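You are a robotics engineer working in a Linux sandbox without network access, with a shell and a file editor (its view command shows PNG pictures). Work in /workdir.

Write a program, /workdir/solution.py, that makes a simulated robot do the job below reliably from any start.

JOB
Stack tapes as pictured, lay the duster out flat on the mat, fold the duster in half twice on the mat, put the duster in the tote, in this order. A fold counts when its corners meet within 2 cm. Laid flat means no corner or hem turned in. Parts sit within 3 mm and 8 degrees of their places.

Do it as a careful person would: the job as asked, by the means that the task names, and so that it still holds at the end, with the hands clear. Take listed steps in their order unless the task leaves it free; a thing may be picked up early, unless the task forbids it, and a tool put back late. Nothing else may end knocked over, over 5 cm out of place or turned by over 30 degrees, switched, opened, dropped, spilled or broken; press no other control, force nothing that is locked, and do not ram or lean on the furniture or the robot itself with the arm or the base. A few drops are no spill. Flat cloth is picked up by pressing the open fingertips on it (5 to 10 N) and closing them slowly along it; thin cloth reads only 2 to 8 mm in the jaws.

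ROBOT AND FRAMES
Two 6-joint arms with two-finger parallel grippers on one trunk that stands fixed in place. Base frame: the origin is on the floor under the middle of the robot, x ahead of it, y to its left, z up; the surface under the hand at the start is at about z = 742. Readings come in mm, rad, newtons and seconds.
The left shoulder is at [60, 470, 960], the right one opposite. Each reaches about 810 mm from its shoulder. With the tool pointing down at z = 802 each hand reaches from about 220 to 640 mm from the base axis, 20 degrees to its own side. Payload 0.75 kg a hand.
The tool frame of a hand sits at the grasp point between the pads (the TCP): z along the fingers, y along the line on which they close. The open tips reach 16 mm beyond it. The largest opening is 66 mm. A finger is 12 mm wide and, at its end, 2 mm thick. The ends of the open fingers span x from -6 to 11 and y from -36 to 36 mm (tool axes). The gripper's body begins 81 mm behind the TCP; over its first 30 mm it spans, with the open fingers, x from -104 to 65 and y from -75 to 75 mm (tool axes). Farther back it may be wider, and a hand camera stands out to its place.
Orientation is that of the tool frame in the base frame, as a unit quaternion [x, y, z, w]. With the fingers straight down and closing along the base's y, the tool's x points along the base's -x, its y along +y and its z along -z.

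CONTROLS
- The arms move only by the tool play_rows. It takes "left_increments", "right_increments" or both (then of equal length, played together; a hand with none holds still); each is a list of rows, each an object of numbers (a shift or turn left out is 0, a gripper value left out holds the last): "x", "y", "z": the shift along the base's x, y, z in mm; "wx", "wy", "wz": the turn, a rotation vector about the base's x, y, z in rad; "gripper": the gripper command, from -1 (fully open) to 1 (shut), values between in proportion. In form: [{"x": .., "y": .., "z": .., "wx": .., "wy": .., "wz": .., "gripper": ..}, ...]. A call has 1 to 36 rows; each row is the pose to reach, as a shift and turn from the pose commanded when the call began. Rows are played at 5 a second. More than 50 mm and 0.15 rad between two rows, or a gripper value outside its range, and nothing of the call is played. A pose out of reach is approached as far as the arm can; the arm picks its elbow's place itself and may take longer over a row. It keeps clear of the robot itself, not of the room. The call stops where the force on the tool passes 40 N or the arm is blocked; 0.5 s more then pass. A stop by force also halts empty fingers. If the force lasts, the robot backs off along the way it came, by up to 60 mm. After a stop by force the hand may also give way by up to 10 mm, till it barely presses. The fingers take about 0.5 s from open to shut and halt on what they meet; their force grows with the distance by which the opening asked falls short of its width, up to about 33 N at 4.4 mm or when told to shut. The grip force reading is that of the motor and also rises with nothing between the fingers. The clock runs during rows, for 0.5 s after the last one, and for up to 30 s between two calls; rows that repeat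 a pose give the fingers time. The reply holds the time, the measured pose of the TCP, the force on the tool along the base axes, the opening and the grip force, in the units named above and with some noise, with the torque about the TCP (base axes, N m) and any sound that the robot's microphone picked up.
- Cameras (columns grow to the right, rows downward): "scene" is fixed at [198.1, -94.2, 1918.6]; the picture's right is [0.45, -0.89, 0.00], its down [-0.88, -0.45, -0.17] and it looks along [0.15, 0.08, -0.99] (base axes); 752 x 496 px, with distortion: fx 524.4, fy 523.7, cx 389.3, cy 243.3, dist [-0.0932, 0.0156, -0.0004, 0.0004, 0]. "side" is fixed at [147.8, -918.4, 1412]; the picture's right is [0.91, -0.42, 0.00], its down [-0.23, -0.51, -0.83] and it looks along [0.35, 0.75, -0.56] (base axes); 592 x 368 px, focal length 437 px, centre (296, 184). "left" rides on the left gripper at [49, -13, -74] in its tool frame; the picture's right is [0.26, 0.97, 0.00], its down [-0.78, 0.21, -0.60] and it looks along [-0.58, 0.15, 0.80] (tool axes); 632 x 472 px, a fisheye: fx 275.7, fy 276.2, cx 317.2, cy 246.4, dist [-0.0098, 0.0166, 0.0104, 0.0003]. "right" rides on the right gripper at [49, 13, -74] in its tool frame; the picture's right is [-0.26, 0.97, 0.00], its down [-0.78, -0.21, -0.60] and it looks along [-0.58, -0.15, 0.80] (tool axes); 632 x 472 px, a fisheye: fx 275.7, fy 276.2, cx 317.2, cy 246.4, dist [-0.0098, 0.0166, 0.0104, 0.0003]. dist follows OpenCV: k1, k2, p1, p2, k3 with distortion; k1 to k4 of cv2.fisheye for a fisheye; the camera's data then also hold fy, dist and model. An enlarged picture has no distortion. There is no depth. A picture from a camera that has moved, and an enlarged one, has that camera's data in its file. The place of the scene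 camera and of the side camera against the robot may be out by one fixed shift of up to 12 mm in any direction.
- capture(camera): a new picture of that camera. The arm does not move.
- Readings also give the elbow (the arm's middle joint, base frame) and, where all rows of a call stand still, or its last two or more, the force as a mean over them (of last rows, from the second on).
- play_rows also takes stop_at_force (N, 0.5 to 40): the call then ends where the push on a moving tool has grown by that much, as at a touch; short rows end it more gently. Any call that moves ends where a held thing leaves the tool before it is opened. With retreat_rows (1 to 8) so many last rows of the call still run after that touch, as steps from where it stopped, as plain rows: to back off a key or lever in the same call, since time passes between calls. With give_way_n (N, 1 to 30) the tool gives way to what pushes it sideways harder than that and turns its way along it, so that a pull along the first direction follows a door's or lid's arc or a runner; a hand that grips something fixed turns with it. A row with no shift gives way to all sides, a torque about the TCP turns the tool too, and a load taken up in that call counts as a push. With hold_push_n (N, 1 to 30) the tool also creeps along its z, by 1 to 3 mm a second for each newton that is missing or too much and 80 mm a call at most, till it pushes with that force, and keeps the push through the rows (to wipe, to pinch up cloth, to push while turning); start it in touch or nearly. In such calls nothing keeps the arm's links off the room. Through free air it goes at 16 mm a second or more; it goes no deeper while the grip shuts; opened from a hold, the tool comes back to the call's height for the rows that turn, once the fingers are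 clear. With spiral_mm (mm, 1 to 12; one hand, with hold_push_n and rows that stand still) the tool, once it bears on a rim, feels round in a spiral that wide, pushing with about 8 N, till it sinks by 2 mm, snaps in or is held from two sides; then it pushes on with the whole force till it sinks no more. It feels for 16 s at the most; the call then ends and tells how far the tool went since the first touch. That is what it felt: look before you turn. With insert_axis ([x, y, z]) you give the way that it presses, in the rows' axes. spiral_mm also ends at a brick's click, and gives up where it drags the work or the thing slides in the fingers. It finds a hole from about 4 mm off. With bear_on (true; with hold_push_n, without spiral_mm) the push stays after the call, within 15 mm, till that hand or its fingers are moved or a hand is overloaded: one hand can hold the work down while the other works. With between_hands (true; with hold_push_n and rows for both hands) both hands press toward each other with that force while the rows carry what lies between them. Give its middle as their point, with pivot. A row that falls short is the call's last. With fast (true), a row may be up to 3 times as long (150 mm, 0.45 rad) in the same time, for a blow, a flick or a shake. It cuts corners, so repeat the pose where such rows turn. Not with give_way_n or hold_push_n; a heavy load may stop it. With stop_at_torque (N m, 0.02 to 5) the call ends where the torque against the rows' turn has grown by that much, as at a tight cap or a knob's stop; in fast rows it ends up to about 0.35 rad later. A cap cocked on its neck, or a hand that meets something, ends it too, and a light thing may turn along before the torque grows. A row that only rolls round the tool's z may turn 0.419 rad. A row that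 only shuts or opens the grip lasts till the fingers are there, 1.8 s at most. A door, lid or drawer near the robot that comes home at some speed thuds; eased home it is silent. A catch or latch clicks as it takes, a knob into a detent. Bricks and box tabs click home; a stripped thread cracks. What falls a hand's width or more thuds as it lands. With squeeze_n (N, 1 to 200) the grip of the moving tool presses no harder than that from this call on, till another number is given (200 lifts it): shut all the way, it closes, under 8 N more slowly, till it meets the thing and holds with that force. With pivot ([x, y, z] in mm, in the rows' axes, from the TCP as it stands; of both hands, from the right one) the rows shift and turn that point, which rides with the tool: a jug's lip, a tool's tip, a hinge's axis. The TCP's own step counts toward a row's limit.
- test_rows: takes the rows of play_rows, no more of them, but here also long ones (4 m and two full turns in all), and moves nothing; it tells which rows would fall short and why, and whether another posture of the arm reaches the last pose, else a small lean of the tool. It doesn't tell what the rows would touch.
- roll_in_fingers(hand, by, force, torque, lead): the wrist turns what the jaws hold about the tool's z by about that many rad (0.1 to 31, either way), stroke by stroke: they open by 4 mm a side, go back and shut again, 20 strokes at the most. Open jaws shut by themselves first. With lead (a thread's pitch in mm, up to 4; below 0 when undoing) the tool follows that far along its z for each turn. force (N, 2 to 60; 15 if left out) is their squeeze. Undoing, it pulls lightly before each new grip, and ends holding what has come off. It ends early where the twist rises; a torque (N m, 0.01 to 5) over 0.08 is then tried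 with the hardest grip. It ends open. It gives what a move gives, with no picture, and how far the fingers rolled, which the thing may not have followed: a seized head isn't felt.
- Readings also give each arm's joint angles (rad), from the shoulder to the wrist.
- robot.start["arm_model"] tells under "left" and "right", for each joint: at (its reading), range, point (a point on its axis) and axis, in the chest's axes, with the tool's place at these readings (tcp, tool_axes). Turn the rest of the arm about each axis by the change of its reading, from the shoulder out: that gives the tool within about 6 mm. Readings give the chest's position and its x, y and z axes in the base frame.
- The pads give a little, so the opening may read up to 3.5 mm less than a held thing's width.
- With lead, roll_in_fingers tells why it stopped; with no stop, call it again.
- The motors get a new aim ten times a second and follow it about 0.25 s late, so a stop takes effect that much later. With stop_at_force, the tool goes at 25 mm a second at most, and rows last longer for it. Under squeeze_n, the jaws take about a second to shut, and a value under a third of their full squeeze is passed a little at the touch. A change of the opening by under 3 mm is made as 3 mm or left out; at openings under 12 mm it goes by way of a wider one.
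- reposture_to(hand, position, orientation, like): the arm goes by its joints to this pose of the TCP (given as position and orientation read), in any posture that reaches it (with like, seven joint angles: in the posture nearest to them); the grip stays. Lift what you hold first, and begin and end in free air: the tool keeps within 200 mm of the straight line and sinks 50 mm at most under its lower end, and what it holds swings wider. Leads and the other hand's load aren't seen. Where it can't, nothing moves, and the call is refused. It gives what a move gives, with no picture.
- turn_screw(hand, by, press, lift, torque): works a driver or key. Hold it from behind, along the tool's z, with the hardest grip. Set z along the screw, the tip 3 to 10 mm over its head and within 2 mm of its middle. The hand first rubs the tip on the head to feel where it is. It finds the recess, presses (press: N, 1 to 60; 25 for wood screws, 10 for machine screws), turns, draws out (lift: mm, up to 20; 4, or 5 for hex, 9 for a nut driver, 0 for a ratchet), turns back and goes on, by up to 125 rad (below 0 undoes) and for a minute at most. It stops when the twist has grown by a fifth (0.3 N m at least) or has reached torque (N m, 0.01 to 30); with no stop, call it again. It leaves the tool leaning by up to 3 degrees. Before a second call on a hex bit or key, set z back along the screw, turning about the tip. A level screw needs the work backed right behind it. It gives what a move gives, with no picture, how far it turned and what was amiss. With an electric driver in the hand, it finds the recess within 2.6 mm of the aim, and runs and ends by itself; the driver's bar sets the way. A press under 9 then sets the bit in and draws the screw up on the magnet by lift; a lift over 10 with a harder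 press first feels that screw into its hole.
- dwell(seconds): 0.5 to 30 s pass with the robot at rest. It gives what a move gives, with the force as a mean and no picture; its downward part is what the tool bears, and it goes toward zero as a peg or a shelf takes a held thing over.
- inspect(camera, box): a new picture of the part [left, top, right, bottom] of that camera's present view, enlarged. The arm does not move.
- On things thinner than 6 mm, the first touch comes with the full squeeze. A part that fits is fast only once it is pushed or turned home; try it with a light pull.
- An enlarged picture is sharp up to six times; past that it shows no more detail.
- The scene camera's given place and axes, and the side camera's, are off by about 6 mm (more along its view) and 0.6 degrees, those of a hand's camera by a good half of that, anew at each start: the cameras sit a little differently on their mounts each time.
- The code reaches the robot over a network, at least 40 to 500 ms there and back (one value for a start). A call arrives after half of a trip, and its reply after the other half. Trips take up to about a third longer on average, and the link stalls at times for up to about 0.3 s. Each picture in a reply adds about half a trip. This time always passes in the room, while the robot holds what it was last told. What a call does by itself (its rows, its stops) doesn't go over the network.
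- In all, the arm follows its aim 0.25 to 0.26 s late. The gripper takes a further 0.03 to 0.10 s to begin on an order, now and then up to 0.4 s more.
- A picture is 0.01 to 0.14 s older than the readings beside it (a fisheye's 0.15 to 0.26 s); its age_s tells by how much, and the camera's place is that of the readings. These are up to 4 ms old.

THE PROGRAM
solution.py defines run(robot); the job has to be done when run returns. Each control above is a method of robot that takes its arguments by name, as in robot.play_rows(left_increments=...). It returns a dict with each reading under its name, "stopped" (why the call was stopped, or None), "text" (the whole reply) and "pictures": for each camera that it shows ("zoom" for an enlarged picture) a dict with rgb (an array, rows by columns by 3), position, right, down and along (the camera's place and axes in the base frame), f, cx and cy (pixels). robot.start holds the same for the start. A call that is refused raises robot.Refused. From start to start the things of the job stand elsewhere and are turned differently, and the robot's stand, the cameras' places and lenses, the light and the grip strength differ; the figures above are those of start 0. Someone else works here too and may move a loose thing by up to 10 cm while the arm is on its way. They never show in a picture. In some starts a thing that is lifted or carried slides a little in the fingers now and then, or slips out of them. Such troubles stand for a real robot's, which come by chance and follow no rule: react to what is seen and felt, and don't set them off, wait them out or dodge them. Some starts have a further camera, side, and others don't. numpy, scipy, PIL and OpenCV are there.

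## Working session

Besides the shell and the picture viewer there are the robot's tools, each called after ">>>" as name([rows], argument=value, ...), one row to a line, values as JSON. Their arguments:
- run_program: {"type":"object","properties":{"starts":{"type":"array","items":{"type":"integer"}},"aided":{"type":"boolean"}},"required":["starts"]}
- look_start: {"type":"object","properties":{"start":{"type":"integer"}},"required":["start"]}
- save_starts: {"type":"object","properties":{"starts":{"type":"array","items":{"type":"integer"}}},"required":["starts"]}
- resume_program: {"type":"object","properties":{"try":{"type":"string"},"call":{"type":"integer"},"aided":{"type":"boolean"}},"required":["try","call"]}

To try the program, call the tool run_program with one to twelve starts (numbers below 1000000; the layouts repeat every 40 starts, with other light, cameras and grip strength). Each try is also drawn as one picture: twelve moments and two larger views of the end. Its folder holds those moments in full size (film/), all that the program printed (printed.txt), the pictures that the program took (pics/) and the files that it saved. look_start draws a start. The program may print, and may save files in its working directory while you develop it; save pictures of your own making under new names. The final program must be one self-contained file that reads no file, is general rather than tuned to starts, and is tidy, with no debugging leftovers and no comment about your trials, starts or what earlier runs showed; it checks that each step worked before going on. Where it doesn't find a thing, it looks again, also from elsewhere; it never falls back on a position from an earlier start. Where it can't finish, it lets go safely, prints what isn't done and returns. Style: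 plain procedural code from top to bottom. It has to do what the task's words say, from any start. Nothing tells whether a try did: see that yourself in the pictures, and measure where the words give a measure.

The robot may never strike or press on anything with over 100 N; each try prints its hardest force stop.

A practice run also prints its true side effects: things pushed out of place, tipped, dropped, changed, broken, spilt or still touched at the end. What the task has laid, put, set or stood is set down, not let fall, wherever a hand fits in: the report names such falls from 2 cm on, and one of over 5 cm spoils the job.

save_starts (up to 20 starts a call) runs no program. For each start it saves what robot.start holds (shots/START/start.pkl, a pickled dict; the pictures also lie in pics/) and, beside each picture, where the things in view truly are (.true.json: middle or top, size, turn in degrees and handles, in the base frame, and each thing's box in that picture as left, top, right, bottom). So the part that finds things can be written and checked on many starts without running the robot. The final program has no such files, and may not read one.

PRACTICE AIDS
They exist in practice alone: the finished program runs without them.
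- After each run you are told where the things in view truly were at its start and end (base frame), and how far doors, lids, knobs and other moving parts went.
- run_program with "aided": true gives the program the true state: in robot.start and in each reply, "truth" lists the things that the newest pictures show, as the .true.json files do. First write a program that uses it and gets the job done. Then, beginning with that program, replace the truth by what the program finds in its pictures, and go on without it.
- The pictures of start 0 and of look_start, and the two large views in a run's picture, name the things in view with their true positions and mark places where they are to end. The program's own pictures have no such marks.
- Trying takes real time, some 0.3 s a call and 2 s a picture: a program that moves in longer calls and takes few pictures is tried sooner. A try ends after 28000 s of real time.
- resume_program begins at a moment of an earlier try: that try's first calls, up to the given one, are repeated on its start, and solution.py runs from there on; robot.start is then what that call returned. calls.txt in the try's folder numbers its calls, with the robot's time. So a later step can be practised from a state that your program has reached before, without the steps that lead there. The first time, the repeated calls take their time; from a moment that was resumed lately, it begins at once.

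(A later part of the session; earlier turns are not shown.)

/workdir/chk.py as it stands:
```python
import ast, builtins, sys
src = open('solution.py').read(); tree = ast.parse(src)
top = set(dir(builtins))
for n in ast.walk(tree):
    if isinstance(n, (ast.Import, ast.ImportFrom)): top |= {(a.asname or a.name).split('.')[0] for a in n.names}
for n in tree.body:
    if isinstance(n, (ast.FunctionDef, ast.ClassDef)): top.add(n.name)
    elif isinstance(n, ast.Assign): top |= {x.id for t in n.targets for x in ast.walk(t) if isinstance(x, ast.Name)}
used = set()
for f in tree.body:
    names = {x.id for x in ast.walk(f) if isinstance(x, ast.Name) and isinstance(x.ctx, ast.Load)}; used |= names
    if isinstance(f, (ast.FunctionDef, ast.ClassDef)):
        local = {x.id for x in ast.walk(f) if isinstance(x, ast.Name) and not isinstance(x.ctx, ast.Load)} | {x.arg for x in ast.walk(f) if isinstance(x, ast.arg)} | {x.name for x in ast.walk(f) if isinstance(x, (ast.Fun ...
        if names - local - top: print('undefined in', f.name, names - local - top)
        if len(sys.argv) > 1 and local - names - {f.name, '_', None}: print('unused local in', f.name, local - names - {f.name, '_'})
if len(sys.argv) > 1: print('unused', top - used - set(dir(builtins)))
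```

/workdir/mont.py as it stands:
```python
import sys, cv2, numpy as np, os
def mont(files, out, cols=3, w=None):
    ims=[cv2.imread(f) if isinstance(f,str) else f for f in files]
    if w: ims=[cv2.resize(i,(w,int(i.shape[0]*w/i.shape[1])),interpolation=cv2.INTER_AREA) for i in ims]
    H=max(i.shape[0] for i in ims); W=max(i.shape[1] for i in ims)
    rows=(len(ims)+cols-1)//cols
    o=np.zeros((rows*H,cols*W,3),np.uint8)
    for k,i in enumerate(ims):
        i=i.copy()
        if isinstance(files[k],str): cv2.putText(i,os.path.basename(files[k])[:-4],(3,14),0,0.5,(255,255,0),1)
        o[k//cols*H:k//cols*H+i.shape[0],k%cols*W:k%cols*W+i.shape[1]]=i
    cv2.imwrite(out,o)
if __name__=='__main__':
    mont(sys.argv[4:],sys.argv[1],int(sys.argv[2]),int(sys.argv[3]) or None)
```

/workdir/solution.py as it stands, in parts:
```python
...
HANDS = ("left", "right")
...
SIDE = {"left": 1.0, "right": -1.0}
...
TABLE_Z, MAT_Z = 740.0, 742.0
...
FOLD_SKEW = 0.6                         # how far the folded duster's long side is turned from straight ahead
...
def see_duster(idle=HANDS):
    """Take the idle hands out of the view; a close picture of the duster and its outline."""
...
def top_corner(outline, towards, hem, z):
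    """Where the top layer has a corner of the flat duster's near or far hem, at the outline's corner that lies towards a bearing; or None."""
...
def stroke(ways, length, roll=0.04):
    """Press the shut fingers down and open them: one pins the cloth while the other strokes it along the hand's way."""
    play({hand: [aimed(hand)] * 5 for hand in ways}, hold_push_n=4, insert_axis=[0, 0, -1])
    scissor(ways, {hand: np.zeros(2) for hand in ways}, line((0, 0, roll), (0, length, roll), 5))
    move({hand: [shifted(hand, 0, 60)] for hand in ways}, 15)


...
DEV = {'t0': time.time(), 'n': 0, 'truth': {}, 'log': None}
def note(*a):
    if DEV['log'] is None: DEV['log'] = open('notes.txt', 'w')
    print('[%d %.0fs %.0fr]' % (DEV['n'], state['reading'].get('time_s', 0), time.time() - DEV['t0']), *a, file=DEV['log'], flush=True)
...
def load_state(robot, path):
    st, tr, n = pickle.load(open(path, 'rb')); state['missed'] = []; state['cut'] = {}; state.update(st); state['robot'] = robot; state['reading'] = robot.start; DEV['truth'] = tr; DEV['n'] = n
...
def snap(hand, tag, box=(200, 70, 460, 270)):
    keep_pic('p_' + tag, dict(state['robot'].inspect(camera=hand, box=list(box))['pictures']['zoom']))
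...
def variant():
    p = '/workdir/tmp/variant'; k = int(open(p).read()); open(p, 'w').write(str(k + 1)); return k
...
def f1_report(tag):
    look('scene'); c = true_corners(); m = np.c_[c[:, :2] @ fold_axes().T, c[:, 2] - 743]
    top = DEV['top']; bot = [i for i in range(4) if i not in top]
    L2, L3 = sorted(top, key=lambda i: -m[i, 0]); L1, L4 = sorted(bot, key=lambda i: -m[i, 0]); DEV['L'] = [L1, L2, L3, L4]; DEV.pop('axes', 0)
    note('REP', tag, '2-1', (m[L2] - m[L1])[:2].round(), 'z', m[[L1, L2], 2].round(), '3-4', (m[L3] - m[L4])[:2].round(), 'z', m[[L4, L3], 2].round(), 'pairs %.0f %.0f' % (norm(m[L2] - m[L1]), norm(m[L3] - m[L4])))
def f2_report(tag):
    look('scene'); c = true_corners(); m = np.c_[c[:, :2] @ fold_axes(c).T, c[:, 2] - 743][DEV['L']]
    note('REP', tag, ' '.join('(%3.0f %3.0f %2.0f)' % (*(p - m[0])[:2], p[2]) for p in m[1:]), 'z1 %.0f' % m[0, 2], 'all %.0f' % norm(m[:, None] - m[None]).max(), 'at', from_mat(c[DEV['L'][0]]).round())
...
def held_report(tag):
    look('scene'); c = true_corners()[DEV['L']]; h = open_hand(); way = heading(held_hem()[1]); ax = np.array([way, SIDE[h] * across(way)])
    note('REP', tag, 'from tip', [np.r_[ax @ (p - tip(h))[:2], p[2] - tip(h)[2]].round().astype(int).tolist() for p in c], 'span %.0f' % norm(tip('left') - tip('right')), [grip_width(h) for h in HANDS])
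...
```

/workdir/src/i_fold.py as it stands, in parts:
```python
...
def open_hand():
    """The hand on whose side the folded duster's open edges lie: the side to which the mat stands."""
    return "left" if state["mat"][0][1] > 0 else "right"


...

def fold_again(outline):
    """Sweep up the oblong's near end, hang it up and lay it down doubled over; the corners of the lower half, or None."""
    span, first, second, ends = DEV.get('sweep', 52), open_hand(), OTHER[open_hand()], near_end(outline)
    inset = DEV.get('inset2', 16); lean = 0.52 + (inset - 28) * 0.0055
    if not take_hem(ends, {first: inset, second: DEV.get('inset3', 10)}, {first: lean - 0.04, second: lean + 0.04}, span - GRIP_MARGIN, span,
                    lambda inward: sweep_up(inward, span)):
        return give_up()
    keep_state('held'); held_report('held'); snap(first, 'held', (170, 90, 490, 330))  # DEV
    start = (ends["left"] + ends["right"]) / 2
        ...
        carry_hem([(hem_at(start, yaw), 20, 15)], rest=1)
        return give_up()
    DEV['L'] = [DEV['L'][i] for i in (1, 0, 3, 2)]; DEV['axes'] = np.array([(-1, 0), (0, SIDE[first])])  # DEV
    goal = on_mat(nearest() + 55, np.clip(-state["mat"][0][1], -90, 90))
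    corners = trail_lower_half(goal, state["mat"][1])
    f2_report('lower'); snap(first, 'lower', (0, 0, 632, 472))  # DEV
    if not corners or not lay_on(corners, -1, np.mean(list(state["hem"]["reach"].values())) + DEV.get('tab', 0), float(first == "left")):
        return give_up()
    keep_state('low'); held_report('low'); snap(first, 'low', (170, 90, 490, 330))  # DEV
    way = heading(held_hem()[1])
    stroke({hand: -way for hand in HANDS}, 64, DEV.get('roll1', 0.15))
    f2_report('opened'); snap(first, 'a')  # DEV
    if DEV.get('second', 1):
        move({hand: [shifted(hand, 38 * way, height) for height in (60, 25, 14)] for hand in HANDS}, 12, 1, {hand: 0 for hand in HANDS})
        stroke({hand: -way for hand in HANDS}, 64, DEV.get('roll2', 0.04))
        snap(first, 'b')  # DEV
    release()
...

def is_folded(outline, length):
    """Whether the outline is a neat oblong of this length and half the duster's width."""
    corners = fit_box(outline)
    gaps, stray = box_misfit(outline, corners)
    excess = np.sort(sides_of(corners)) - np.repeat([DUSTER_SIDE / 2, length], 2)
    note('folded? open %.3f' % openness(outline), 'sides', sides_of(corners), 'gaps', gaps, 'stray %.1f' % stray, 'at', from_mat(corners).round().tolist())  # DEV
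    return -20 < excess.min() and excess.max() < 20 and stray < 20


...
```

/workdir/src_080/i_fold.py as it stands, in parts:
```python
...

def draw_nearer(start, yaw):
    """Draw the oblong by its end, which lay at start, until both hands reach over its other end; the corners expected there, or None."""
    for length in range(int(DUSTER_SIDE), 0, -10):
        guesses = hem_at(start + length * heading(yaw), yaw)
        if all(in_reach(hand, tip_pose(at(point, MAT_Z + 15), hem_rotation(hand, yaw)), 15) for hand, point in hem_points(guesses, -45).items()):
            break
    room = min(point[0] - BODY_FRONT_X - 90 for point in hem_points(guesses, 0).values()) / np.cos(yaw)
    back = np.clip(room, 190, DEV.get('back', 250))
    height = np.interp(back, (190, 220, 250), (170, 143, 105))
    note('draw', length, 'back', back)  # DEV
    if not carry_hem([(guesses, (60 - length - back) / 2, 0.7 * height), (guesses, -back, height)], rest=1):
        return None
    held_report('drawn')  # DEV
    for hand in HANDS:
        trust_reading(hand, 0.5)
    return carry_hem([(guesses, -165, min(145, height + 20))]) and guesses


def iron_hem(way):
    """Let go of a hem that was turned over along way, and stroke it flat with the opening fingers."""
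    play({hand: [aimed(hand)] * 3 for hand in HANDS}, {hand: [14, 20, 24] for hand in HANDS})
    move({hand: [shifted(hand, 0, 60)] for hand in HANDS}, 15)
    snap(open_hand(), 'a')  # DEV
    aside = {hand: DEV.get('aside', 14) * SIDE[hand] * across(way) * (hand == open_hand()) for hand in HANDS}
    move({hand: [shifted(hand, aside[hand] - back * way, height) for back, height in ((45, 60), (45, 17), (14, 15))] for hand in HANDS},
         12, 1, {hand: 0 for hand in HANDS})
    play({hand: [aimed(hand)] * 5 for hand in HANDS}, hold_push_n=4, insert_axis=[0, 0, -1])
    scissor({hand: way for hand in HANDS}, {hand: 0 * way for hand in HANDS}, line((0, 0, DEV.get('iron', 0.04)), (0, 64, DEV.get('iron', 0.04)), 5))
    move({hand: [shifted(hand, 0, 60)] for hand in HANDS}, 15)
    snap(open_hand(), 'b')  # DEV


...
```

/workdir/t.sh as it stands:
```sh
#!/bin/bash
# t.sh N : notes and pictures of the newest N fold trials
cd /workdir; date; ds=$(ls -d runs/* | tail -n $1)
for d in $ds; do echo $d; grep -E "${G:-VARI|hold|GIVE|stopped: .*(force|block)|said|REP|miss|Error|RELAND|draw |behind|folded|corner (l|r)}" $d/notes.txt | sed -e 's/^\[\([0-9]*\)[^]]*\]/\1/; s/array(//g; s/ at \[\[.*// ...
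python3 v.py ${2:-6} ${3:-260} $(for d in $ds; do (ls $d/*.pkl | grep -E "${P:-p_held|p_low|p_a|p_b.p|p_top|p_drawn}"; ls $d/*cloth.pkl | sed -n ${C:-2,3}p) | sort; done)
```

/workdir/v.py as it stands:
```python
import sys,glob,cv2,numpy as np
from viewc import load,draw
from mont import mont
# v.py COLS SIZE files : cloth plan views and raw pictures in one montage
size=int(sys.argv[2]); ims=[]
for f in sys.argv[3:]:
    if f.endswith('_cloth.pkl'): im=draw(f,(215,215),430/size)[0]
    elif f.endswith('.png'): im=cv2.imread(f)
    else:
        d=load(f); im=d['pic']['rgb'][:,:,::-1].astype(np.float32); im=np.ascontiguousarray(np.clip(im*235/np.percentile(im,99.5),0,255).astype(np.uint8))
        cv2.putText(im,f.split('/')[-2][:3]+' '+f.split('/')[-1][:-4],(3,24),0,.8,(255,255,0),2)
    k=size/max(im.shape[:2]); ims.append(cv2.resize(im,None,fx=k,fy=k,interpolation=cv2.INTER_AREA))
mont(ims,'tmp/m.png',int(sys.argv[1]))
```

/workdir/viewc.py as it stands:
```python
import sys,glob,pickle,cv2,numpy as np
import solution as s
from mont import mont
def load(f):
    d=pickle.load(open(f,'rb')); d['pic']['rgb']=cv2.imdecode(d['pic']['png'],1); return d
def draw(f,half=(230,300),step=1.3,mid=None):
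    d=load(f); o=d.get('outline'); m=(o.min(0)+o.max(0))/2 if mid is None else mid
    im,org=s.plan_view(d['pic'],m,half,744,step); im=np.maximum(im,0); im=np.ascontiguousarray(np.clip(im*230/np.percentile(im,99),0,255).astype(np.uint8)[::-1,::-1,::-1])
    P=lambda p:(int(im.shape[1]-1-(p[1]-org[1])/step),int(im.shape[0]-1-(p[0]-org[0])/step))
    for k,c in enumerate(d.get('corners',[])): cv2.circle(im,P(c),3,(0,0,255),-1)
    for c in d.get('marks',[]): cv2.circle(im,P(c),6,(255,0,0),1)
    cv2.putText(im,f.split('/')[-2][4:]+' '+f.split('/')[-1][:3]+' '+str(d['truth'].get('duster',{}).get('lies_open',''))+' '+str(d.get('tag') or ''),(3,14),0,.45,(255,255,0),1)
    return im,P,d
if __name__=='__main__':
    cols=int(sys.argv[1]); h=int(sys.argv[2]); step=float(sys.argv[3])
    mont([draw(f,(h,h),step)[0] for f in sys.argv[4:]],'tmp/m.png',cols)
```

>>> resume_program(try="079_start3", call=319, aided=true)

```text
start 3: the program ran to its end; ended at 625 s after 65 calls; force stops 0; side effects: none; picture: runs/082_start3/film.png
truly, at the start (base frame, mm): black tape roll middle [424.0, 278.0, 749.0], turned 124.0 degrees; red tape roll middle [339.0, 471.0, 749.0], turned -166.0 degrees; green tape roll middle [475.0, 504.0, 749.0], turned 110.0 degrees; yellow tape roll middle [316.0, 306.0, 749.0], turned 169.0 degrees; duster middle [578.0, 340.0, 758.0], its own corners [[629.0, 381.0, 741.0], [667.0, 300.0, 755.0], [513.0, 340.0, 741.0], [504.0, 439.0, 741.0]], 25% lying open; mat top [468.0, 32.0, 742.0], turned -90.0 degrees; tote top [513.0, -303.0, 744.0], turned -90.0 degrees; tote middle [468.0, -303.0, 782.0], turned -90.0 degrees
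truly, at the end (base frame, mm): black tape roll middle [351.0, -304.0, 753.0], turned 63.0 degrees; red tape roll middle [353.0, -302.0, 772.0], turned 105.0 degrees; green tape roll middle [353.0, -303.0, 791.0], turned 16.0 degrees; yellow tape roll middle [352.0, -304.0, 810.0], turned 111.0 degrees; duster middle [403.0, -22.0, 748.0], its own corners [[347.0, 65.0, 743.0], [325.0, 47.0, 752.0], [334.0, 47.0, 745.0], [316.0, 22.0, 743.0]], 27% lying open; mat top [468.0, 32.0, 742.0], turned -90.0 degrees; tote top [513.0, -303.0, 744.0], turned -90.0 degrees; wire hank middle [345.0, -781.0, 753.0], turned 90.0 degrees; wire hank middle [433.0, -824.0, 753.0], turned 90.0 degrees; wire hank middle [331.0, -868.0, 753.0], turned 90.0 degrees; tote middle [468.0, -303.0, 782.0], turned -90.0 degrees; wire hank middle [438.0, -923.0, 753.0], turned 90.0 degrees
```

```bash
cd /workdir; P="p_held|p_lower|p_low|p_a|p_b.p|p_top" C="2p;3" ./t.sh 1 4 380
```

```text
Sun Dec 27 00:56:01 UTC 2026
runs/082_start3
322 REP F1 2-1 [ 7. -4.] z [0. 2.] 3-4 [ 2. -8.] z [7. 6.] pairs 8 8
324 corner left ([ 0.6, -0.9]), [-152.2,    6.6]), 5.6)
325 corner right ([1.4, 7.2]), [ -66.7, -118.1]), 4.4)
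333 corner left ([0.5, 0.2]), [-151.9,    7.1]), 6.0)
334 corner right ([ 1.3, -2.7]), [ -64.1, -119.6]), 12.6)
334 hold {'reach': {'left': 41.4, 'right': 46.7}, 'inset': {'left': 21.0, 'right': 13.6}} 120
343 REP held from tip [[265, 17, -31], [263, 18, -26], [-4, 12, 19], [-3, 11, 8]] span 119 [2.5, 3.4]
346 behind 0.00
350 corner left ([-25., -12.]), [-124. ,   32.6]), 17.9)
351 corner right ([-42. , -24.7]), [-141. , -134.4]), 5.7)
352 REP lower ( 24 -37  0) (-123   3 76) (-125   2 86) z1 1 all 176 at [-121.   32.]
357 REP low from tip [[-43, 20, -16], [-63, -19, -17], [-1, 11, 7], [1, 10, 18]] span 119 [2.5, 3.4]
366 REP opened ( 26 -40  0) ( -2 -19 16) (  7 -21 21) z1 1 all 48 at [-121.   32.]
383 REP F2 ( 31 -43  0) ( 13 -18  2) ( 22 -18  9) z1 0 all 53 at [-121.   33.]
```

View /workdir/tmp/m.png

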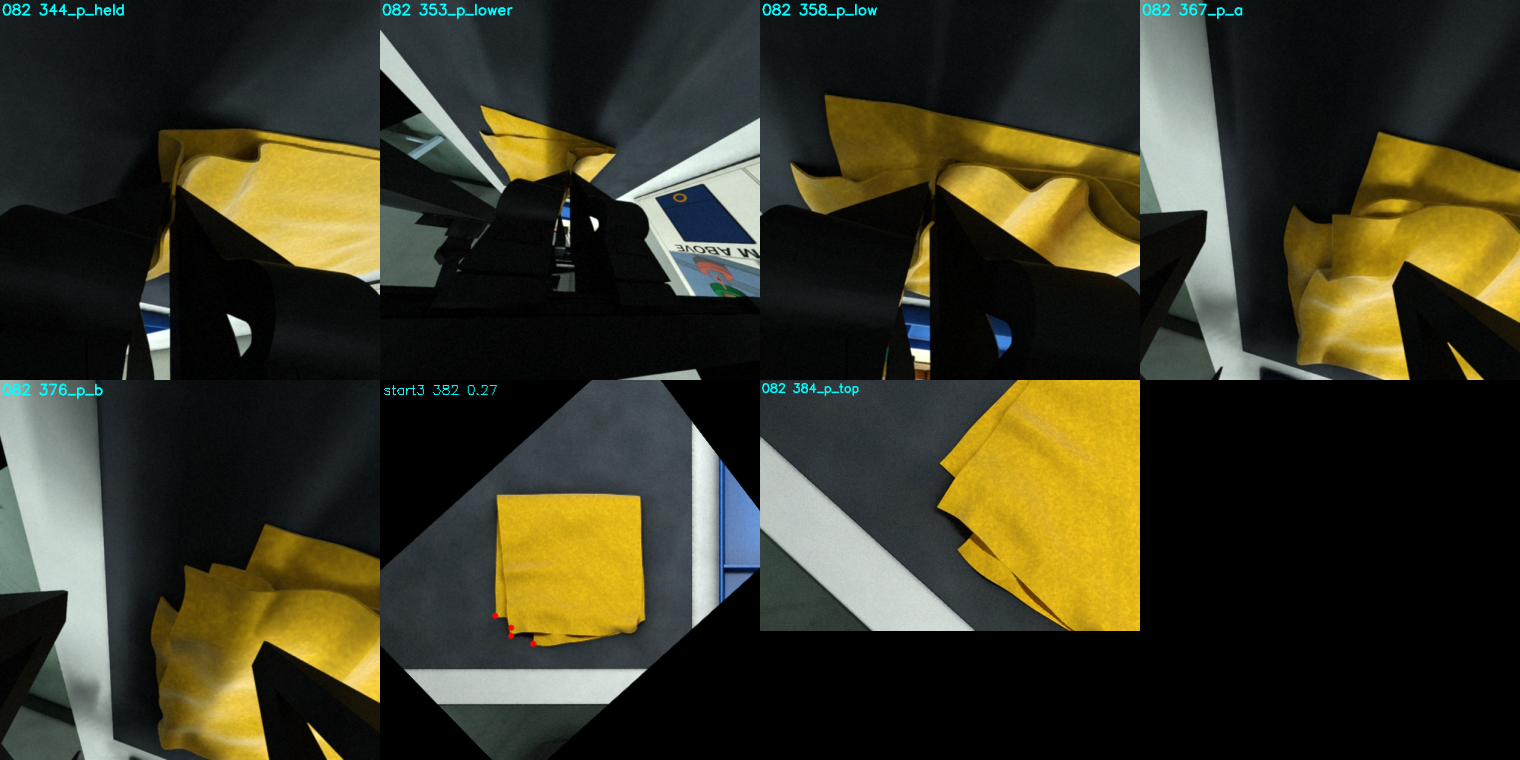

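```bash
cd /workdir; for d in runs/081_*; do echo $d; awk '/VARI/{p=1} p; /REP F2/{p=0}' $d/notes.txt | grep -E "hold|REP (held|low|F2)|swept|draw |corner (l|r)" | sed -e 's/^\[\([0-9]*\)[^]]*\]/\1/; s/array(//g; s/REP //' | grep -v "corner" | cut -c1-190; done
```

```text
runs/081_start40
342 hold {'reach': {'left': 43.8, 'right': 41.3}, 'inset': {'left': 12.9, 'right': 9.7}} 135
348 swept {'left': '-4/0/0 -3/0/-0 -1/0/-0 0/-0/0 -3/-0/0 -0/-0/-0', 'right': '-0/1/-0 -3/2/-0 -8/2/0 -2/3/-0 -5/3/0 -2/3/0'}
351 held from tip [[279, -13, -30], [276, -16, -29], [-30, -15, -2], [-1, 5, 3]] span 137 [3.2, 1.5]
354 draw 126 back 190.0
364 low from tip [[46, 12, -10], [33, 7, -9], [-7, -26, -11], [0, 4, 3]] span 134 [3.2, 1.5]
375 swept {'left': '0/0/-5 1/1/-5 -0/-0/-5 0/0/-5 -1/-1/-5', 'right': '1/-0/-1 -2/-0/-1 -6/-0/-1 3/-0/-1 -0/-0/-2'}
385 F2 ( -7  -5  5) (-45 -41  2) (-21 -29 31) z1 4 all 61 at [-21. -17.]
runs/081_start41
323 hold {'reach': {'left': 48.8, 'right': 42.5}, 'inset': {'left': 7.5, 'right': 14.7}} 120
329 swept {'left': '-3/-0/-0 -3/-0/-0 -4/-1/-0 -1/-1/-0 -3/-1/-0 3/-1/0', 'right': '-3/-0/0 -7/-0/-0 -10/-0/0 -5/2/0 -6/2/0 -3/4/0'}
332 held from tip [[275, 13, -33], [274, 10, -31], [-2, -1, 4], [-2, 5, 10]] span 121 [3.4, 1.6]
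335 draw 96 back 190.0
345 low from tip [[48, 12, -17], [47, 9, -13], [1, -1, 4], [1, 5, 10]] span 121 [3.4, 1.6]
356 swept {'left': '1/-0/0 -0/-1/0 -0/-1/0 -1/-1/0 0/-1/-0', 'right': '-5/0/-0 -7/1/-0 -1/0/-0 -1/0/-1 1/-0/-1'}
366 F2 (  2  -4  3) ( -1 -28  8) ( -7   1  2) z1 0 all 30 at [-45. -30.]
1073 hold {'reach': {'left': 44.4, 'right': 42.2}, 'inset': {'left': 11.5, 'right': 15.6}} 119
1079 swept {'left': '-5/-0/-0 -4/-0/-0 -0/0/-0 -3/-0/0 -0/1/0 -1/1/0', 'right': '-2/-0/-0 -2/1/-1 -2/2/-1 -4/3/-0 -3/4/-0 -2/4/0'}
1082 held from tip [[276, 11, -32], [270, 7, -26], [-4, -2, 16], [-5, 23, -4]] span 121 [3.9, 2.5]
1085 draw 96 back 190.0
1095 low from tip [[45, 13, -14], [40, 9, -7], [-1, -3, 18], [-10, 20, -2]] span 119 [3.9, 2.5]
1106 swept {'left': '3/-1/0 -1/-1/-0 -1/-0/0 1/-1/0 -1/-1/-0', 'right': '-8/1/0 -6/1/-0 1/2/-1 2/1/-1 5/1/-1'}
1116 F2 (  1  -3  2) ( 14  -7  4) ( 23   2  9) z1 0 all 25 at [-69. -32.]
runs/081_start42
runs/081_start43
427 hold {'reach': {'left': 42.3, 'right': 43.2}, 'inset': {'left': 22.4, 'right': 7.9}} 115
433 swept {'left': '-2/-1/-0 -5/-1/-0 -6/-1/-1 -7/-1/-0 -4/-1/-0 6/0/-0', 'right': '-4/-0/-0 1/-1/0 -1/-2/0 -2/-1/0 4/1/0 0/1/0'}
436 held from tip [[266, 20, -35], [268, 19, -30], [-2, 5, 4], [-2, 13, 2]] span 117 [3.8, 3.8]
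439 draw 116 back 203.55545191411878
449 low from tip [[42, 28, -11], [45, 25, -7], [-1, 5, 5], [-1, 14, 1]] span 112 [3.5, 3.8]
460 swept {'left': '-3/-1/0 -5/-1/-0 -3/-0/-0 3/-0/-0 1/-0/-0', 'right': '3/1/-0 -2/1/0 -0/1/0 1/2/-0 0/2/0'}
470 F2 ( -1  -1  7) (  5 -16  0) (  9  -8 14) z1 1 all 18 at [-40.  63.]
968 hold {'reach': {'left': 44.6, 'right': 42.6}, 'inset': {'left': 25.7, 'right': 7.7}} 123
974 swept {'left': '-2/-0/0 -4/0/-0 -9/0/0 -4/-1/0 -6/-3/0 1/-1/0', 'right': '-4/-0/-0 -4/0/-0 -5/1/0 -1/-0/0 2/-0/0 -1/0/0'}
977 held from tip [[248, 56, -34], [253, 42, -27], [-8, 3, 32], [-5, 20, 7]] span 127 [2.3, 2.9]
980 draw 116 back 198.30597989175936
990 low from tip [[41, 25, -14], [43, 16, -7], [-2, 3, 33], [-2, 22, 7]] span 124 [2.3, 2.9]
1001 swept {'left': '-5/-1/-0 -3/-1/-0 -5/-1/-0 3/-0/-1 2/0/-0', 'right': '2/-0/0 1/-1/0 1/0/0 1/0/0 1/0/0'}
1011 F2 (  3  -6  2) ( 10 -15 13) (-12  -2 13) z1 0 all 26 at [-57.  71.]
runs/081_start44
367 hold {'reach': {'left': 43.1, 'right': 42.2}, 'inset': {'left': 7.3, 'right': 22.0}} 129
373 swept {'left': '-5/-0/0 -3/0/0 -0/0/0 -3/-0/0 -2/-0/0 5/1/0', 'right': '-1/-0/-0 3/-0/-1 -3/0/-0 -2/2/-0 -4/2/-0 -2/2/0'}
376 held from tip [[267, 4, -31], [267, 4, -29], [-2, 10, 5], [-2, 20, -2]] span 132 [4.3, 3.1]
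379 draw 136 back 205.21773433119313
389 low from tip [[44, 21, -14], [44, 20, -10], [-1, 10, 5], [-1, 21, -3]] span 130 [4.3, 3.1]
400 swept {'left': '3/0/-0 -2/1/-0 -1/0/-0 -3/1/-0 0/1/-0', 'right': '-6/1/0 -6/0/0 -4/0/-0 4/-0/-0 6/-0/-0'}
410 F2 ( -1   3  2) ( 12  -8 13) ( -3   7 13) z1 0 all 20 at [-41. -74.]
runs/081_start45
524 hold {'reach': {'left': 42.7, 'right': 41.4}, 'inset': {'left': 7.7, 'right': 13.5}} 136
530 swept {'left': '-2/-0/-0 -4/0/-0 -4/0/-0 -1/-0/-0 1/-0/-0 0/-1/-0', 'right': '-2/-0/-0 -1/1/-0 -6/1/0 -3/3/0 -5/2/0 4/1/0'}
533 held from tip [[265, 4, -20], [270, -3, -25], [-1, -3, -1], [-2, 10, -3]] span 142 [3.2, 3.2]
536 draw 96 back 190.0
546 low from tip [[36, 12, -3], [41, 5, -8], [0, -4, -1], [-1, 10, -3]] span 136 [3.2, 3.2]
557 swept {'left': '3/-0/-0 -1/0/-0 0/0/-0 1/-0/-0 -1/-1/-0', 'right': '-5/1/0 3/2/0 -1/1/0 -2/-1/0 -5/-1/-0'}
567 F2 (  2  -6  7) (  0 -17 15) ( -9   0 13) z1 9 all 20 at [-59. -44.]
runs/081_start46
590 hold {'reach': {'left': 43.0, 'right': 48.5}, 'inset': {'left': 14.0, 'right': 12.5}} 126
596 swept {'left': '-1/-0/-0 -6/-0/-0 -11/-0/0 -3/-3/-0 -8/-3/0 -1/-1/0', 'right': '-4/-0/-0 -2/-0/0 -4/0/0 2/0/0 -0/0/0 2/0/0'}
599 held from tip [[263, 9, -27], [259, 0, -16], [-1, 0, 5], [-1, -2, 1]] span 134 [1.8, 3.5]
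602 draw 106 back 190.0
612 low from tip [[42, 8, -9], [40, -2, 1], [0, 0, 5], [0, -2, 0]] span 125 [1.8, 3.5]
623 swept {'left': '-4/-2/0 -2/-1/1 -3/-0/0 -1/-1/0 -1/-1/-0', 'right': '3/0/0 -1/0/0 -2/0/0 0/1/0 -1/2/-0'}
633 F2 ( -2  -9 13) ( -8 -12 10) (-21   7  7) z1 4 all 25 at [-20.  33.]
runs/081_start47
435 hold {'reach': {'left': 45.9, 'right': 41.1}, 'inset': {'left': 8.0, 'right': 19.9}} 129
441 swept {'left': '-4/-0/0 -3/-0/0 -1/0/1 -3/0/0 -2/0/0 1/1/1', 'right': '-1/1/0 -4/1/-0 -7/1/0 -3/3/0 -6/2/1 -3/3/1'}
444 held from tip [[273, -5, -36], [275, -17, -29], [-8, -14, -7], [2, 18, -2]] span 129 [3.2, 1.6]
447 draw 136 back 209.92352844454277
457 low from tip [[37, 21, -14], [40, 9, -4], [-6, -15, 1], [1, 18, -2]] span 127 [3.2, 1.6]
468 swept {'left': '-1/-0/0 1/1/0 -1/0/0 0/1/1 -2/1/0', 'right': '-5/2/0 -7/1/-0 -6/1/-0 2/1/0 3/-0/-0'}
478 F2 ( 13 -13  3) ( 21 -33 12) ( 20 -11  6) z1 0 all 41 at [-28. -60.]
runs/081_start48
373 hold {'reach': {'left': 46.0, 'right': 43.0}, 'inset': {'left': 6.2, 'right': 18.6}} 133
379 swept {'left': '-1/-0/-0 -1/-0/-0 -0/-1/-1 -3/-1/-0 0/-0/-0 -0/0/-0', 'right': '-2/0/0 -3/-0/0 -2/2/0 -4/2/0 -3/3/0 -4/2/0'}
382 held from tip [[269, 9, -35], [264, 10, -34], [-8, -12, 0], [-1, 14, -3]] span 135 [3.7, 2.6]
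385 draw 106 back 190.0
395 low from tip [[48, 19, -11], [39, 21, -11], [-6, -13, 2], [-1, 13, -4]] span 133 [3.7, 2.6]
406 swept {'left': '-2/0/-0 1/1/0 0/1/0 -1/1/0 -2/1/-0', 'right': '-5/0/0 -9/-0/-0 4/1/-0 4/1/-0 1/1/-1'}
416 F2 ( -9   3  2) ( 10 -24  0) (  6   0 20) z1 2 all 33 at [-33. -15.]
914 hold {'reach': {'left': 45.0, 'right': 42.6}, 'inset': {'left': 7.2, 'right': 22.0}} 130
920 swept {'left': '-3/0/0 -4/0/0 -1/0/0 -0/-1/0 0/-0/0 -0/-0/0', 'right': '-2/0/0 -1/1/0 -4/1/0 -6/2/0 -4/1/0 -4/-0/1'}
923 held from tip [[252, 33, -29], [255, 31, -27], [-3, 1, 28], [-10, 19, -2]] span 138 [3.1, 3.3]
926 draw 116 back 190.0
936 low from tip [[36, 20, -8], [39, 18, -6], [2, 1, 28], [-3, 21, -2]] span 129 [3.1, 3.3]
947 swept {'left': '3/-0/0 -1/-0/-0 -1/-1/-0 -1/-1/0 -2/-2/0', 'right': '-3/1/-0 -2/1/-0 -4/1/-0 1/-0/-0 1/0/-0'}
957 F2 (  4  -0 10) ( 16 -11  0) ( -9   5 19) z1 7 all 36 at [-47. -26.]
runs/081_start49
297 hold {'reach': {'left': 48.0, 'right': 42.3}, 'inset': {'left': 10.7, 'right': 19.8}} 118
303 swept {'left': '-2/0/-0 -4/-0/-0 -1/-0/-0 3/-1/-0 1/-1/-0 -0/-1/-0', 'right': '-6/-0/0 -11/0/0 -5/0/0 4/2/1 15/1/1 10/1/1'}
555 swept {'left': '2/-0/-0 -2/-0/0 -4/-0/0 -2/0/0 -1/0/0'}
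586 swept {'left': '3/1/-0 -1/0/0 -4/0/0 -3/0/0 -2/1/-0'}
600 swept {'left': '2/-0/0 -2/-0/0 -3/0/0 -3/0/-0 -1/-0/0'}
716 hold {'reach': {'left': 48.0, 'right': 48.6}, 'inset': {'left': 20.6, 'right': 20.1}} 271
732 swept {'left': '3/-1/-0 7/1/0 7/4/-1 9/4/-1 4/2/-1 2/0/-1 0/0/-1', 'right': '2/-1/-4 8/-1/-4 3/-0/-5 5/-0/-5 0/0/-5 1/1/-5 0/0/-5'}
runs/081_start52
614 hold {'reach': {'left': 43.5, 'right': 43.5}, 'inset': {'left': 9.0, 'right': 20.2}} 122
620 swept {'left': '-4/-0/-0 -4/0/0 -1/0/-0 -5/-0/0 -1/1/0 1/1/-0', 'right': '-2/-0/0 -3/1/0 -3/1/-0 -5/2/0 -7/1/0 -0/2/1'}
623 held from tip [[264, 24, -30], [256, 25, -29], [-5, 13, 7], [-4, 17, -1]] span 126 [4.0, 4.0]
626 draw 106 back 190.0
636 low from tip [[51, 23, -14], [45, 24, -14], [-1, 14, 7], [-1, 16, -1]] span 121 [4.0, 4.0]
647 swept {'left': '2/0/-0 0/0/-0 -1/0/0 6/0/-0 -0/0/-0', 'right': '-5/1/-0 -3/2/-0 -5/1/-0 -3/1/-1 -0/1/-1'}
657 F2 ( -4   3  3) ( 19  -8  8) (  9  -5  9) z1 2 all 26 at [-74. -28.]
runs/081_start57
```

```bash
cd /workdir; python3 v.py 8 200 $(for s in 41 43 44 45 46 47 48 52; do ls runs/081_start$s/*.pkl | grep -E "p_held|p_low|p_a.p|p_b.p" | head -n 8; done | head -n 48)
```

```text
(no output)
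```

View /workdir/tmp/m.png

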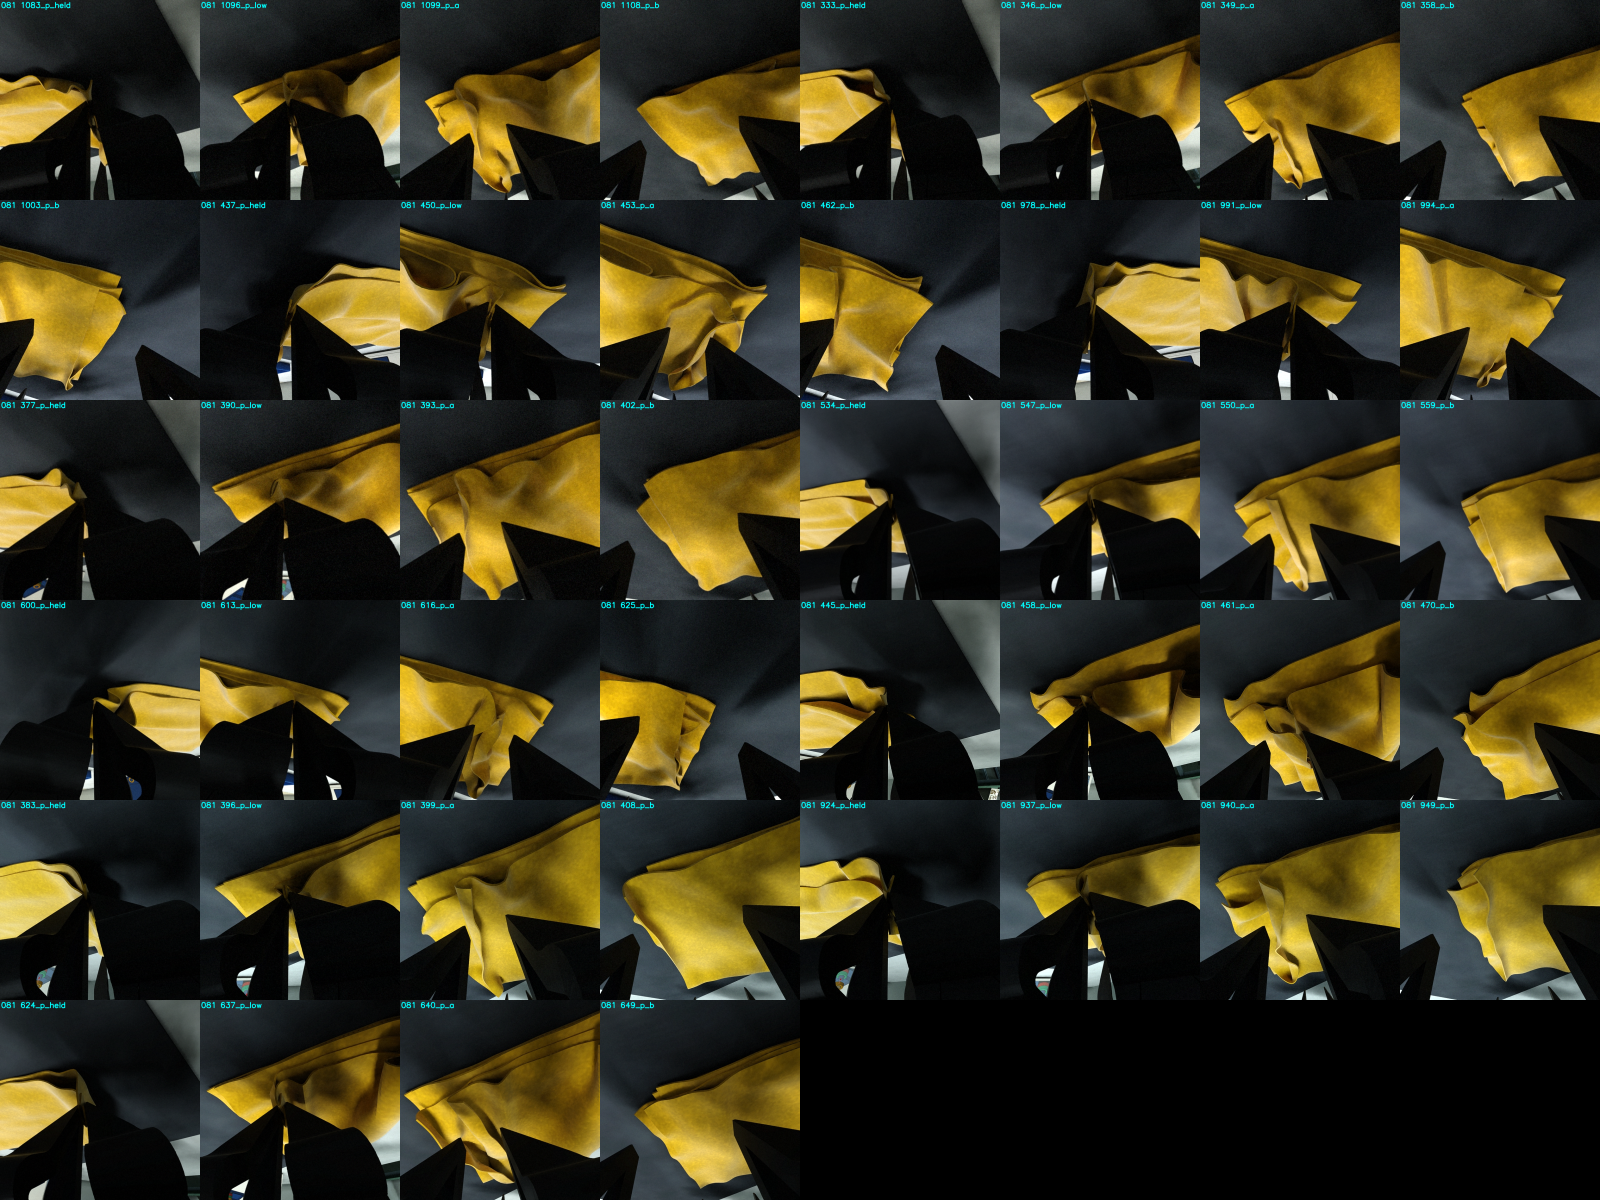

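```bash
cd /workdir; cp src/i_fold.py tmp/i_fold_hang.py; python3 - <<'EOF'
old = open('runs/081_start40/solution.py').read()
s = open('src/i_fold.py').read()
a, b = s.index('def fold_again'), s.index('def is_folded')
s = s[:a] + old[old.index('def draw_nearer'):old.index('def is_folded')] + s[b:]
s = s.replace("    snap(open_hand(), 'a')  # DEV\n", "    snap(open_hand(), 'a'); f2_report('let go')  # DEV\n")
s = s.replace("for back, height in ((45, 60), (45, 17), (14, 15))]", "for back, height in ((45, 60), (45, 17), (DEV.get('behind', 14), 15))]")
s = s.replace("    stroke({hand: way for hand in HANDS}, 64)\n", "    stroke({hand: way for hand in HANDS}, min(64, DEV.get('sweep', 52) + 18), DEV.get('iron', 0.04))\n")
s = s.replace("    held_report('low'); snap", "    held_report('low'); f2_report('low'); snap")
open('src/i_fold.py', 'w').write(s)
EOF
cat > exp.py <<'EOF'
@guarded
def run(robot):
    V = [dict(sweep=28, tab=4), dict(sweep=36, tab=4), dict(sweep=24, tab=4)][variant()]; DEV.update(V)
    load_state(robot, '/workdir/runs/079_start3/319_state.pkl'); note('VARI', V); DEV['top'] = [0, 1]
    o = see_duster()[1]; f1_report('F1')
    below = fold_again(o)
    o = see_duster()[1]; f2_report('F2'); top_corner(o, SIDE[open_hand()] * (FOLD_SKEW + np.pi / 4), 'far', MAT_Z + 9)
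EOF
echo 0 > tmp/variant; ./mk.sh; python3 chk.py
```

```text
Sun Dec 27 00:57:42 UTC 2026
```

>>> resume_program(try="079_start3", call=319, aided=true)

```text
start 3: the program ran to its end; ended at 621 s after 63 calls; force stops 0; side effects: none; picture: runs/083_start3/film.png
truly, at the start (base frame, mm): black tape roll middle [424.0, 278.0, 749.0], turned 124.0 degrees; red tape roll middle [339.0, 471.0, 749.0], turned -166.0 degrees; green tape roll middle [475.0, 504.0, 749.0], turned 110.0 degrees; yellow tape roll middle [316.0, 306.0, 749.0], turned 169.0 degrees; duster middle [578.0, 340.0, 758.0], its own corners [[629.0, 381.0, 741.0], [667.0, 300.0, 755.0], [513.0, 340.0, 741.0], [504.0, 439.0, 741.0]], 25% lying open; mat top [468.0, 32.0, 742.0], turned -90.0 degrees; tote top [513.0, -303.0, 744.0], turned -90.0 degrees; tote middle [468.0, -303.0, 782.0], turned -90.0 degrees
truly, at the end (base frame, mm): black tape roll middle [351.0, -304.0, 753.0], turned 63.0 degrees; red tape roll middle [353.0, -302.0, 772.0], turned 105.0 degrees; green tape roll middle [353.0, -303.0, 791.0], turned 16.0 degrees; yellow tape roll middle [352.0, -304.0, 810.0], turned 111.0 degrees; duster middle [433.0, -2.0, 747.0], its own corners [[455.0, 102.0, 745.0], [463.0, 99.0, 747.0], [460.0, 101.0, 749.0], [450.0, 104.0, 743.0]], 26% lying open; mat top [468.0, 32.0, 742.0], turned -90.0 degrees; tote top [513.0, -303.0, 744.0], turned -90.0 degrees; wire hank middle [345.0, -781.0, 753.0], turned 90.0 degrees; wire hank middle [433.0, -824.0, 753.0], turned 90.0 degrees; wire hank middle [331.0, -868.0, 753.0], turned 90.0 degrees; tote middle [468.0, -303.0, 782.0], turned -90.0 degrees; wire hank middle [438.0, -923.0, 753.0],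 turned 90.0 degrees
```

>>> resume_program(try="079_start3", call=319, aided=true)

```text
start 3: the program ran to its end; ended at 623 s after 63 calls; force stops 0; side effects: none; picture: runs/084_start3/film.png
truly, at the start (base frame, mm): black tape roll middle [424.0, 278.0, 749.0], turned 124.0 degrees; red tape roll middle [339.0, 471.0, 749.0], turned -166.0 degrees; green tape roll middle [475.0, 504.0, 749.0], turned 110.0 degrees; yellow tape roll middle [316.0, 306.0, 749.0], turned 169.0 degrees; duster middle [578.0, 340.0, 758.0], its own corners [[629.0, 381.0, 741.0], [667.0, 300.0, 755.0], [513.0, 340.0, 741.0], [504.0, 439.0, 741.0]], 25% lying open; mat top [468.0, 32.0, 742.0], turned -90.0 degrees; tote top [513.0, -303.0, 744.0], turned -90.0 degrees; tote middle [468.0, -303.0, 782.0], turned -90.0 degrees
truly, at the end (base frame, mm): black tape roll middle [351.0, -304.0, 753.0], turned 63.0 degrees; red tape roll middle [353.0, -302.0, 772.0], turned 105.0 degrees; green tape roll middle [353.0, -303.0, 791.0], turned 16.0 degrees; yellow tape roll middle [352.0, -304.0, 810.0], turned 111.0 degrees; duster middle [428.0, -9.0, 747.0], its own corners [[454.0, 93.0, 745.0], [464.0, 91.0, 744.0], [460.0, 95.0, 756.0], [444.0, 94.0, 743.0]], 26% lying open; mat top [468.0, 32.0, 742.0], turned -90.0 degrees; tote top [513.0, -303.0, 744.0], turned -90.0 degrees; wire hank middle [345.0, -781.0, 753.0], turned 90.0 degrees; wire hank middle [433.0, -824.0, 753.0], turned 90.0 degrees; wire hank middle [331.0, -868.0, 753.0], turned 90.0 degrees; tote middle [468.0, -303.0, 782.0], turned -90.0 degrees; wire hank middle [438.0, -923.0, 753.0], turned 90.0 degrees
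```

```bash
cd /workdir; P="p_held|p_low|p_a|p_b.p|p_top" C="2p;3" ./t.sh 2 6 260
```

```text
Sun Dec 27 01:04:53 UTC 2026
runs/083_start3
319 VARI {'sweep': 28, 'tab': 4}
322 REP F1 2-1 [ 7. -4.] z [0. 2.] 3-4 [ 2. -8.] z [7. 6.] pairs 8 8
324 corner left ([ 0.6, -0.9]), [-152.3,    6.7]), 5.8)
325 corner right ([1.5, 7.3]), [ -66.7, -118. ]), 5.5)
336 corner left ([1.1, 0.7]), [-151.8,    7.9]), 6.3)
337 corner right ([-4.4, -7.2]), [ -66.2, -126.3]), 18.7)
337 hold {'reach': {'left': 18.6, 'right': 26.3}, 'inset': {'left': 16.9, 'right': 10.4}} 124
346 REP held from tip [[297, -3, -31], [300, -7, -24], [-1, 6, 8], [-1, 11, 5]] span 128 [2.5, 2.1]
349 behind 0.00
349 draw 116 back 197.69240186424742
351 REP drawn from tip [[228, -8, -156], [229, -11, -149], [0, 6, 8], [-1, 11, 5]] span 126 [2.5, 2.1]
354 corner left ([ 39.3, -18.3]), [-11.9,  75.6]), 9.0)
355 corner right ([ 37.8, -24.6]), [ 75.1, -56. ]), 4.0)
359 REP low from tip [[18, 19, -16], [22, 13, -14], [1, 6, 8], [0, 11, 5]] span 120 [2.5, 2.1]
360 REP low (  3  -6  2) (-18 -13 24) (-19  -8 21) z1 0 all 33 at [-18.  72.]
365 REP let go (  2  -5  2) (  7 -12  4) (  4 -11  6) z1 0 all 15 at [-18.  72.]
381 REP F2 (  3  -4  2) (  8 -11  4) (  7  -8  6) z1 0 all 14 at [-18.  72.]
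runs/084_start3
319 VARI {'sweep': 36, 'tab': 4}
322 REP F1 2-1 [ 7. -4.] z [0. 2.] 3-4 [ 2. -8.] z [7. 6.] pairs 8 8
324 corner left ([ 0.8, -0.9]), [-152.1,    6.8]), 5.6)
325 corner right ([1.5, 7.3]), [ -66.7, -118. ]), 5.5)
336 corner left ([0.6, 0.7]), [-152. ,    7.7]), 6.8)
337 corner right ([ 1.2, -8.1]), [ -61.1, -124. ]), 7.6)
337 hold {'reach': {'left': 26.6, 'right': 34.4}, 'inset': {'left': 16.4, 'right': 9.8}} 125
346 REP held from tip [[289, -6, -32], [294, -10, -25], [-1, 4, 10], [-1, 9, 7]] span 124 [2.1, 4.4]
349 behind 0.00
349 draw 116 back 197.350795024621
351 REP drawn from tip [[217, -13, -157], [222, -18, -150], [0, 3, 10], [0, 8, 8]] span 124 [2.1, 4.4]
354 corner left ([ 32., -22.]), [-16. ,  68.4]), 10.4)
355 corner right ([ 25.3, -29. ]), [ 67.1, -66.6]), 4.7)
359 REP low from tip [[22, 15, -14], [28, 9, -13], [0, 3, 10], [0, 9, 8]] span 124 [2.1, 4.4]
360 REP low (  5  -6  1) (-22 -11 24) (-23  -5 22) z1 0 all 36 at [-24.  62.]
365 REP let go (  5  -5  4) (  4 -10  9) ( -8  -3 22) z1 0 all 24 at [-24.  61.]
381 REP F2 (  8  -6  2) ( 15 -14  1) ( 14  -8 13) z1 0 all 21 at [-24.  62.]
```

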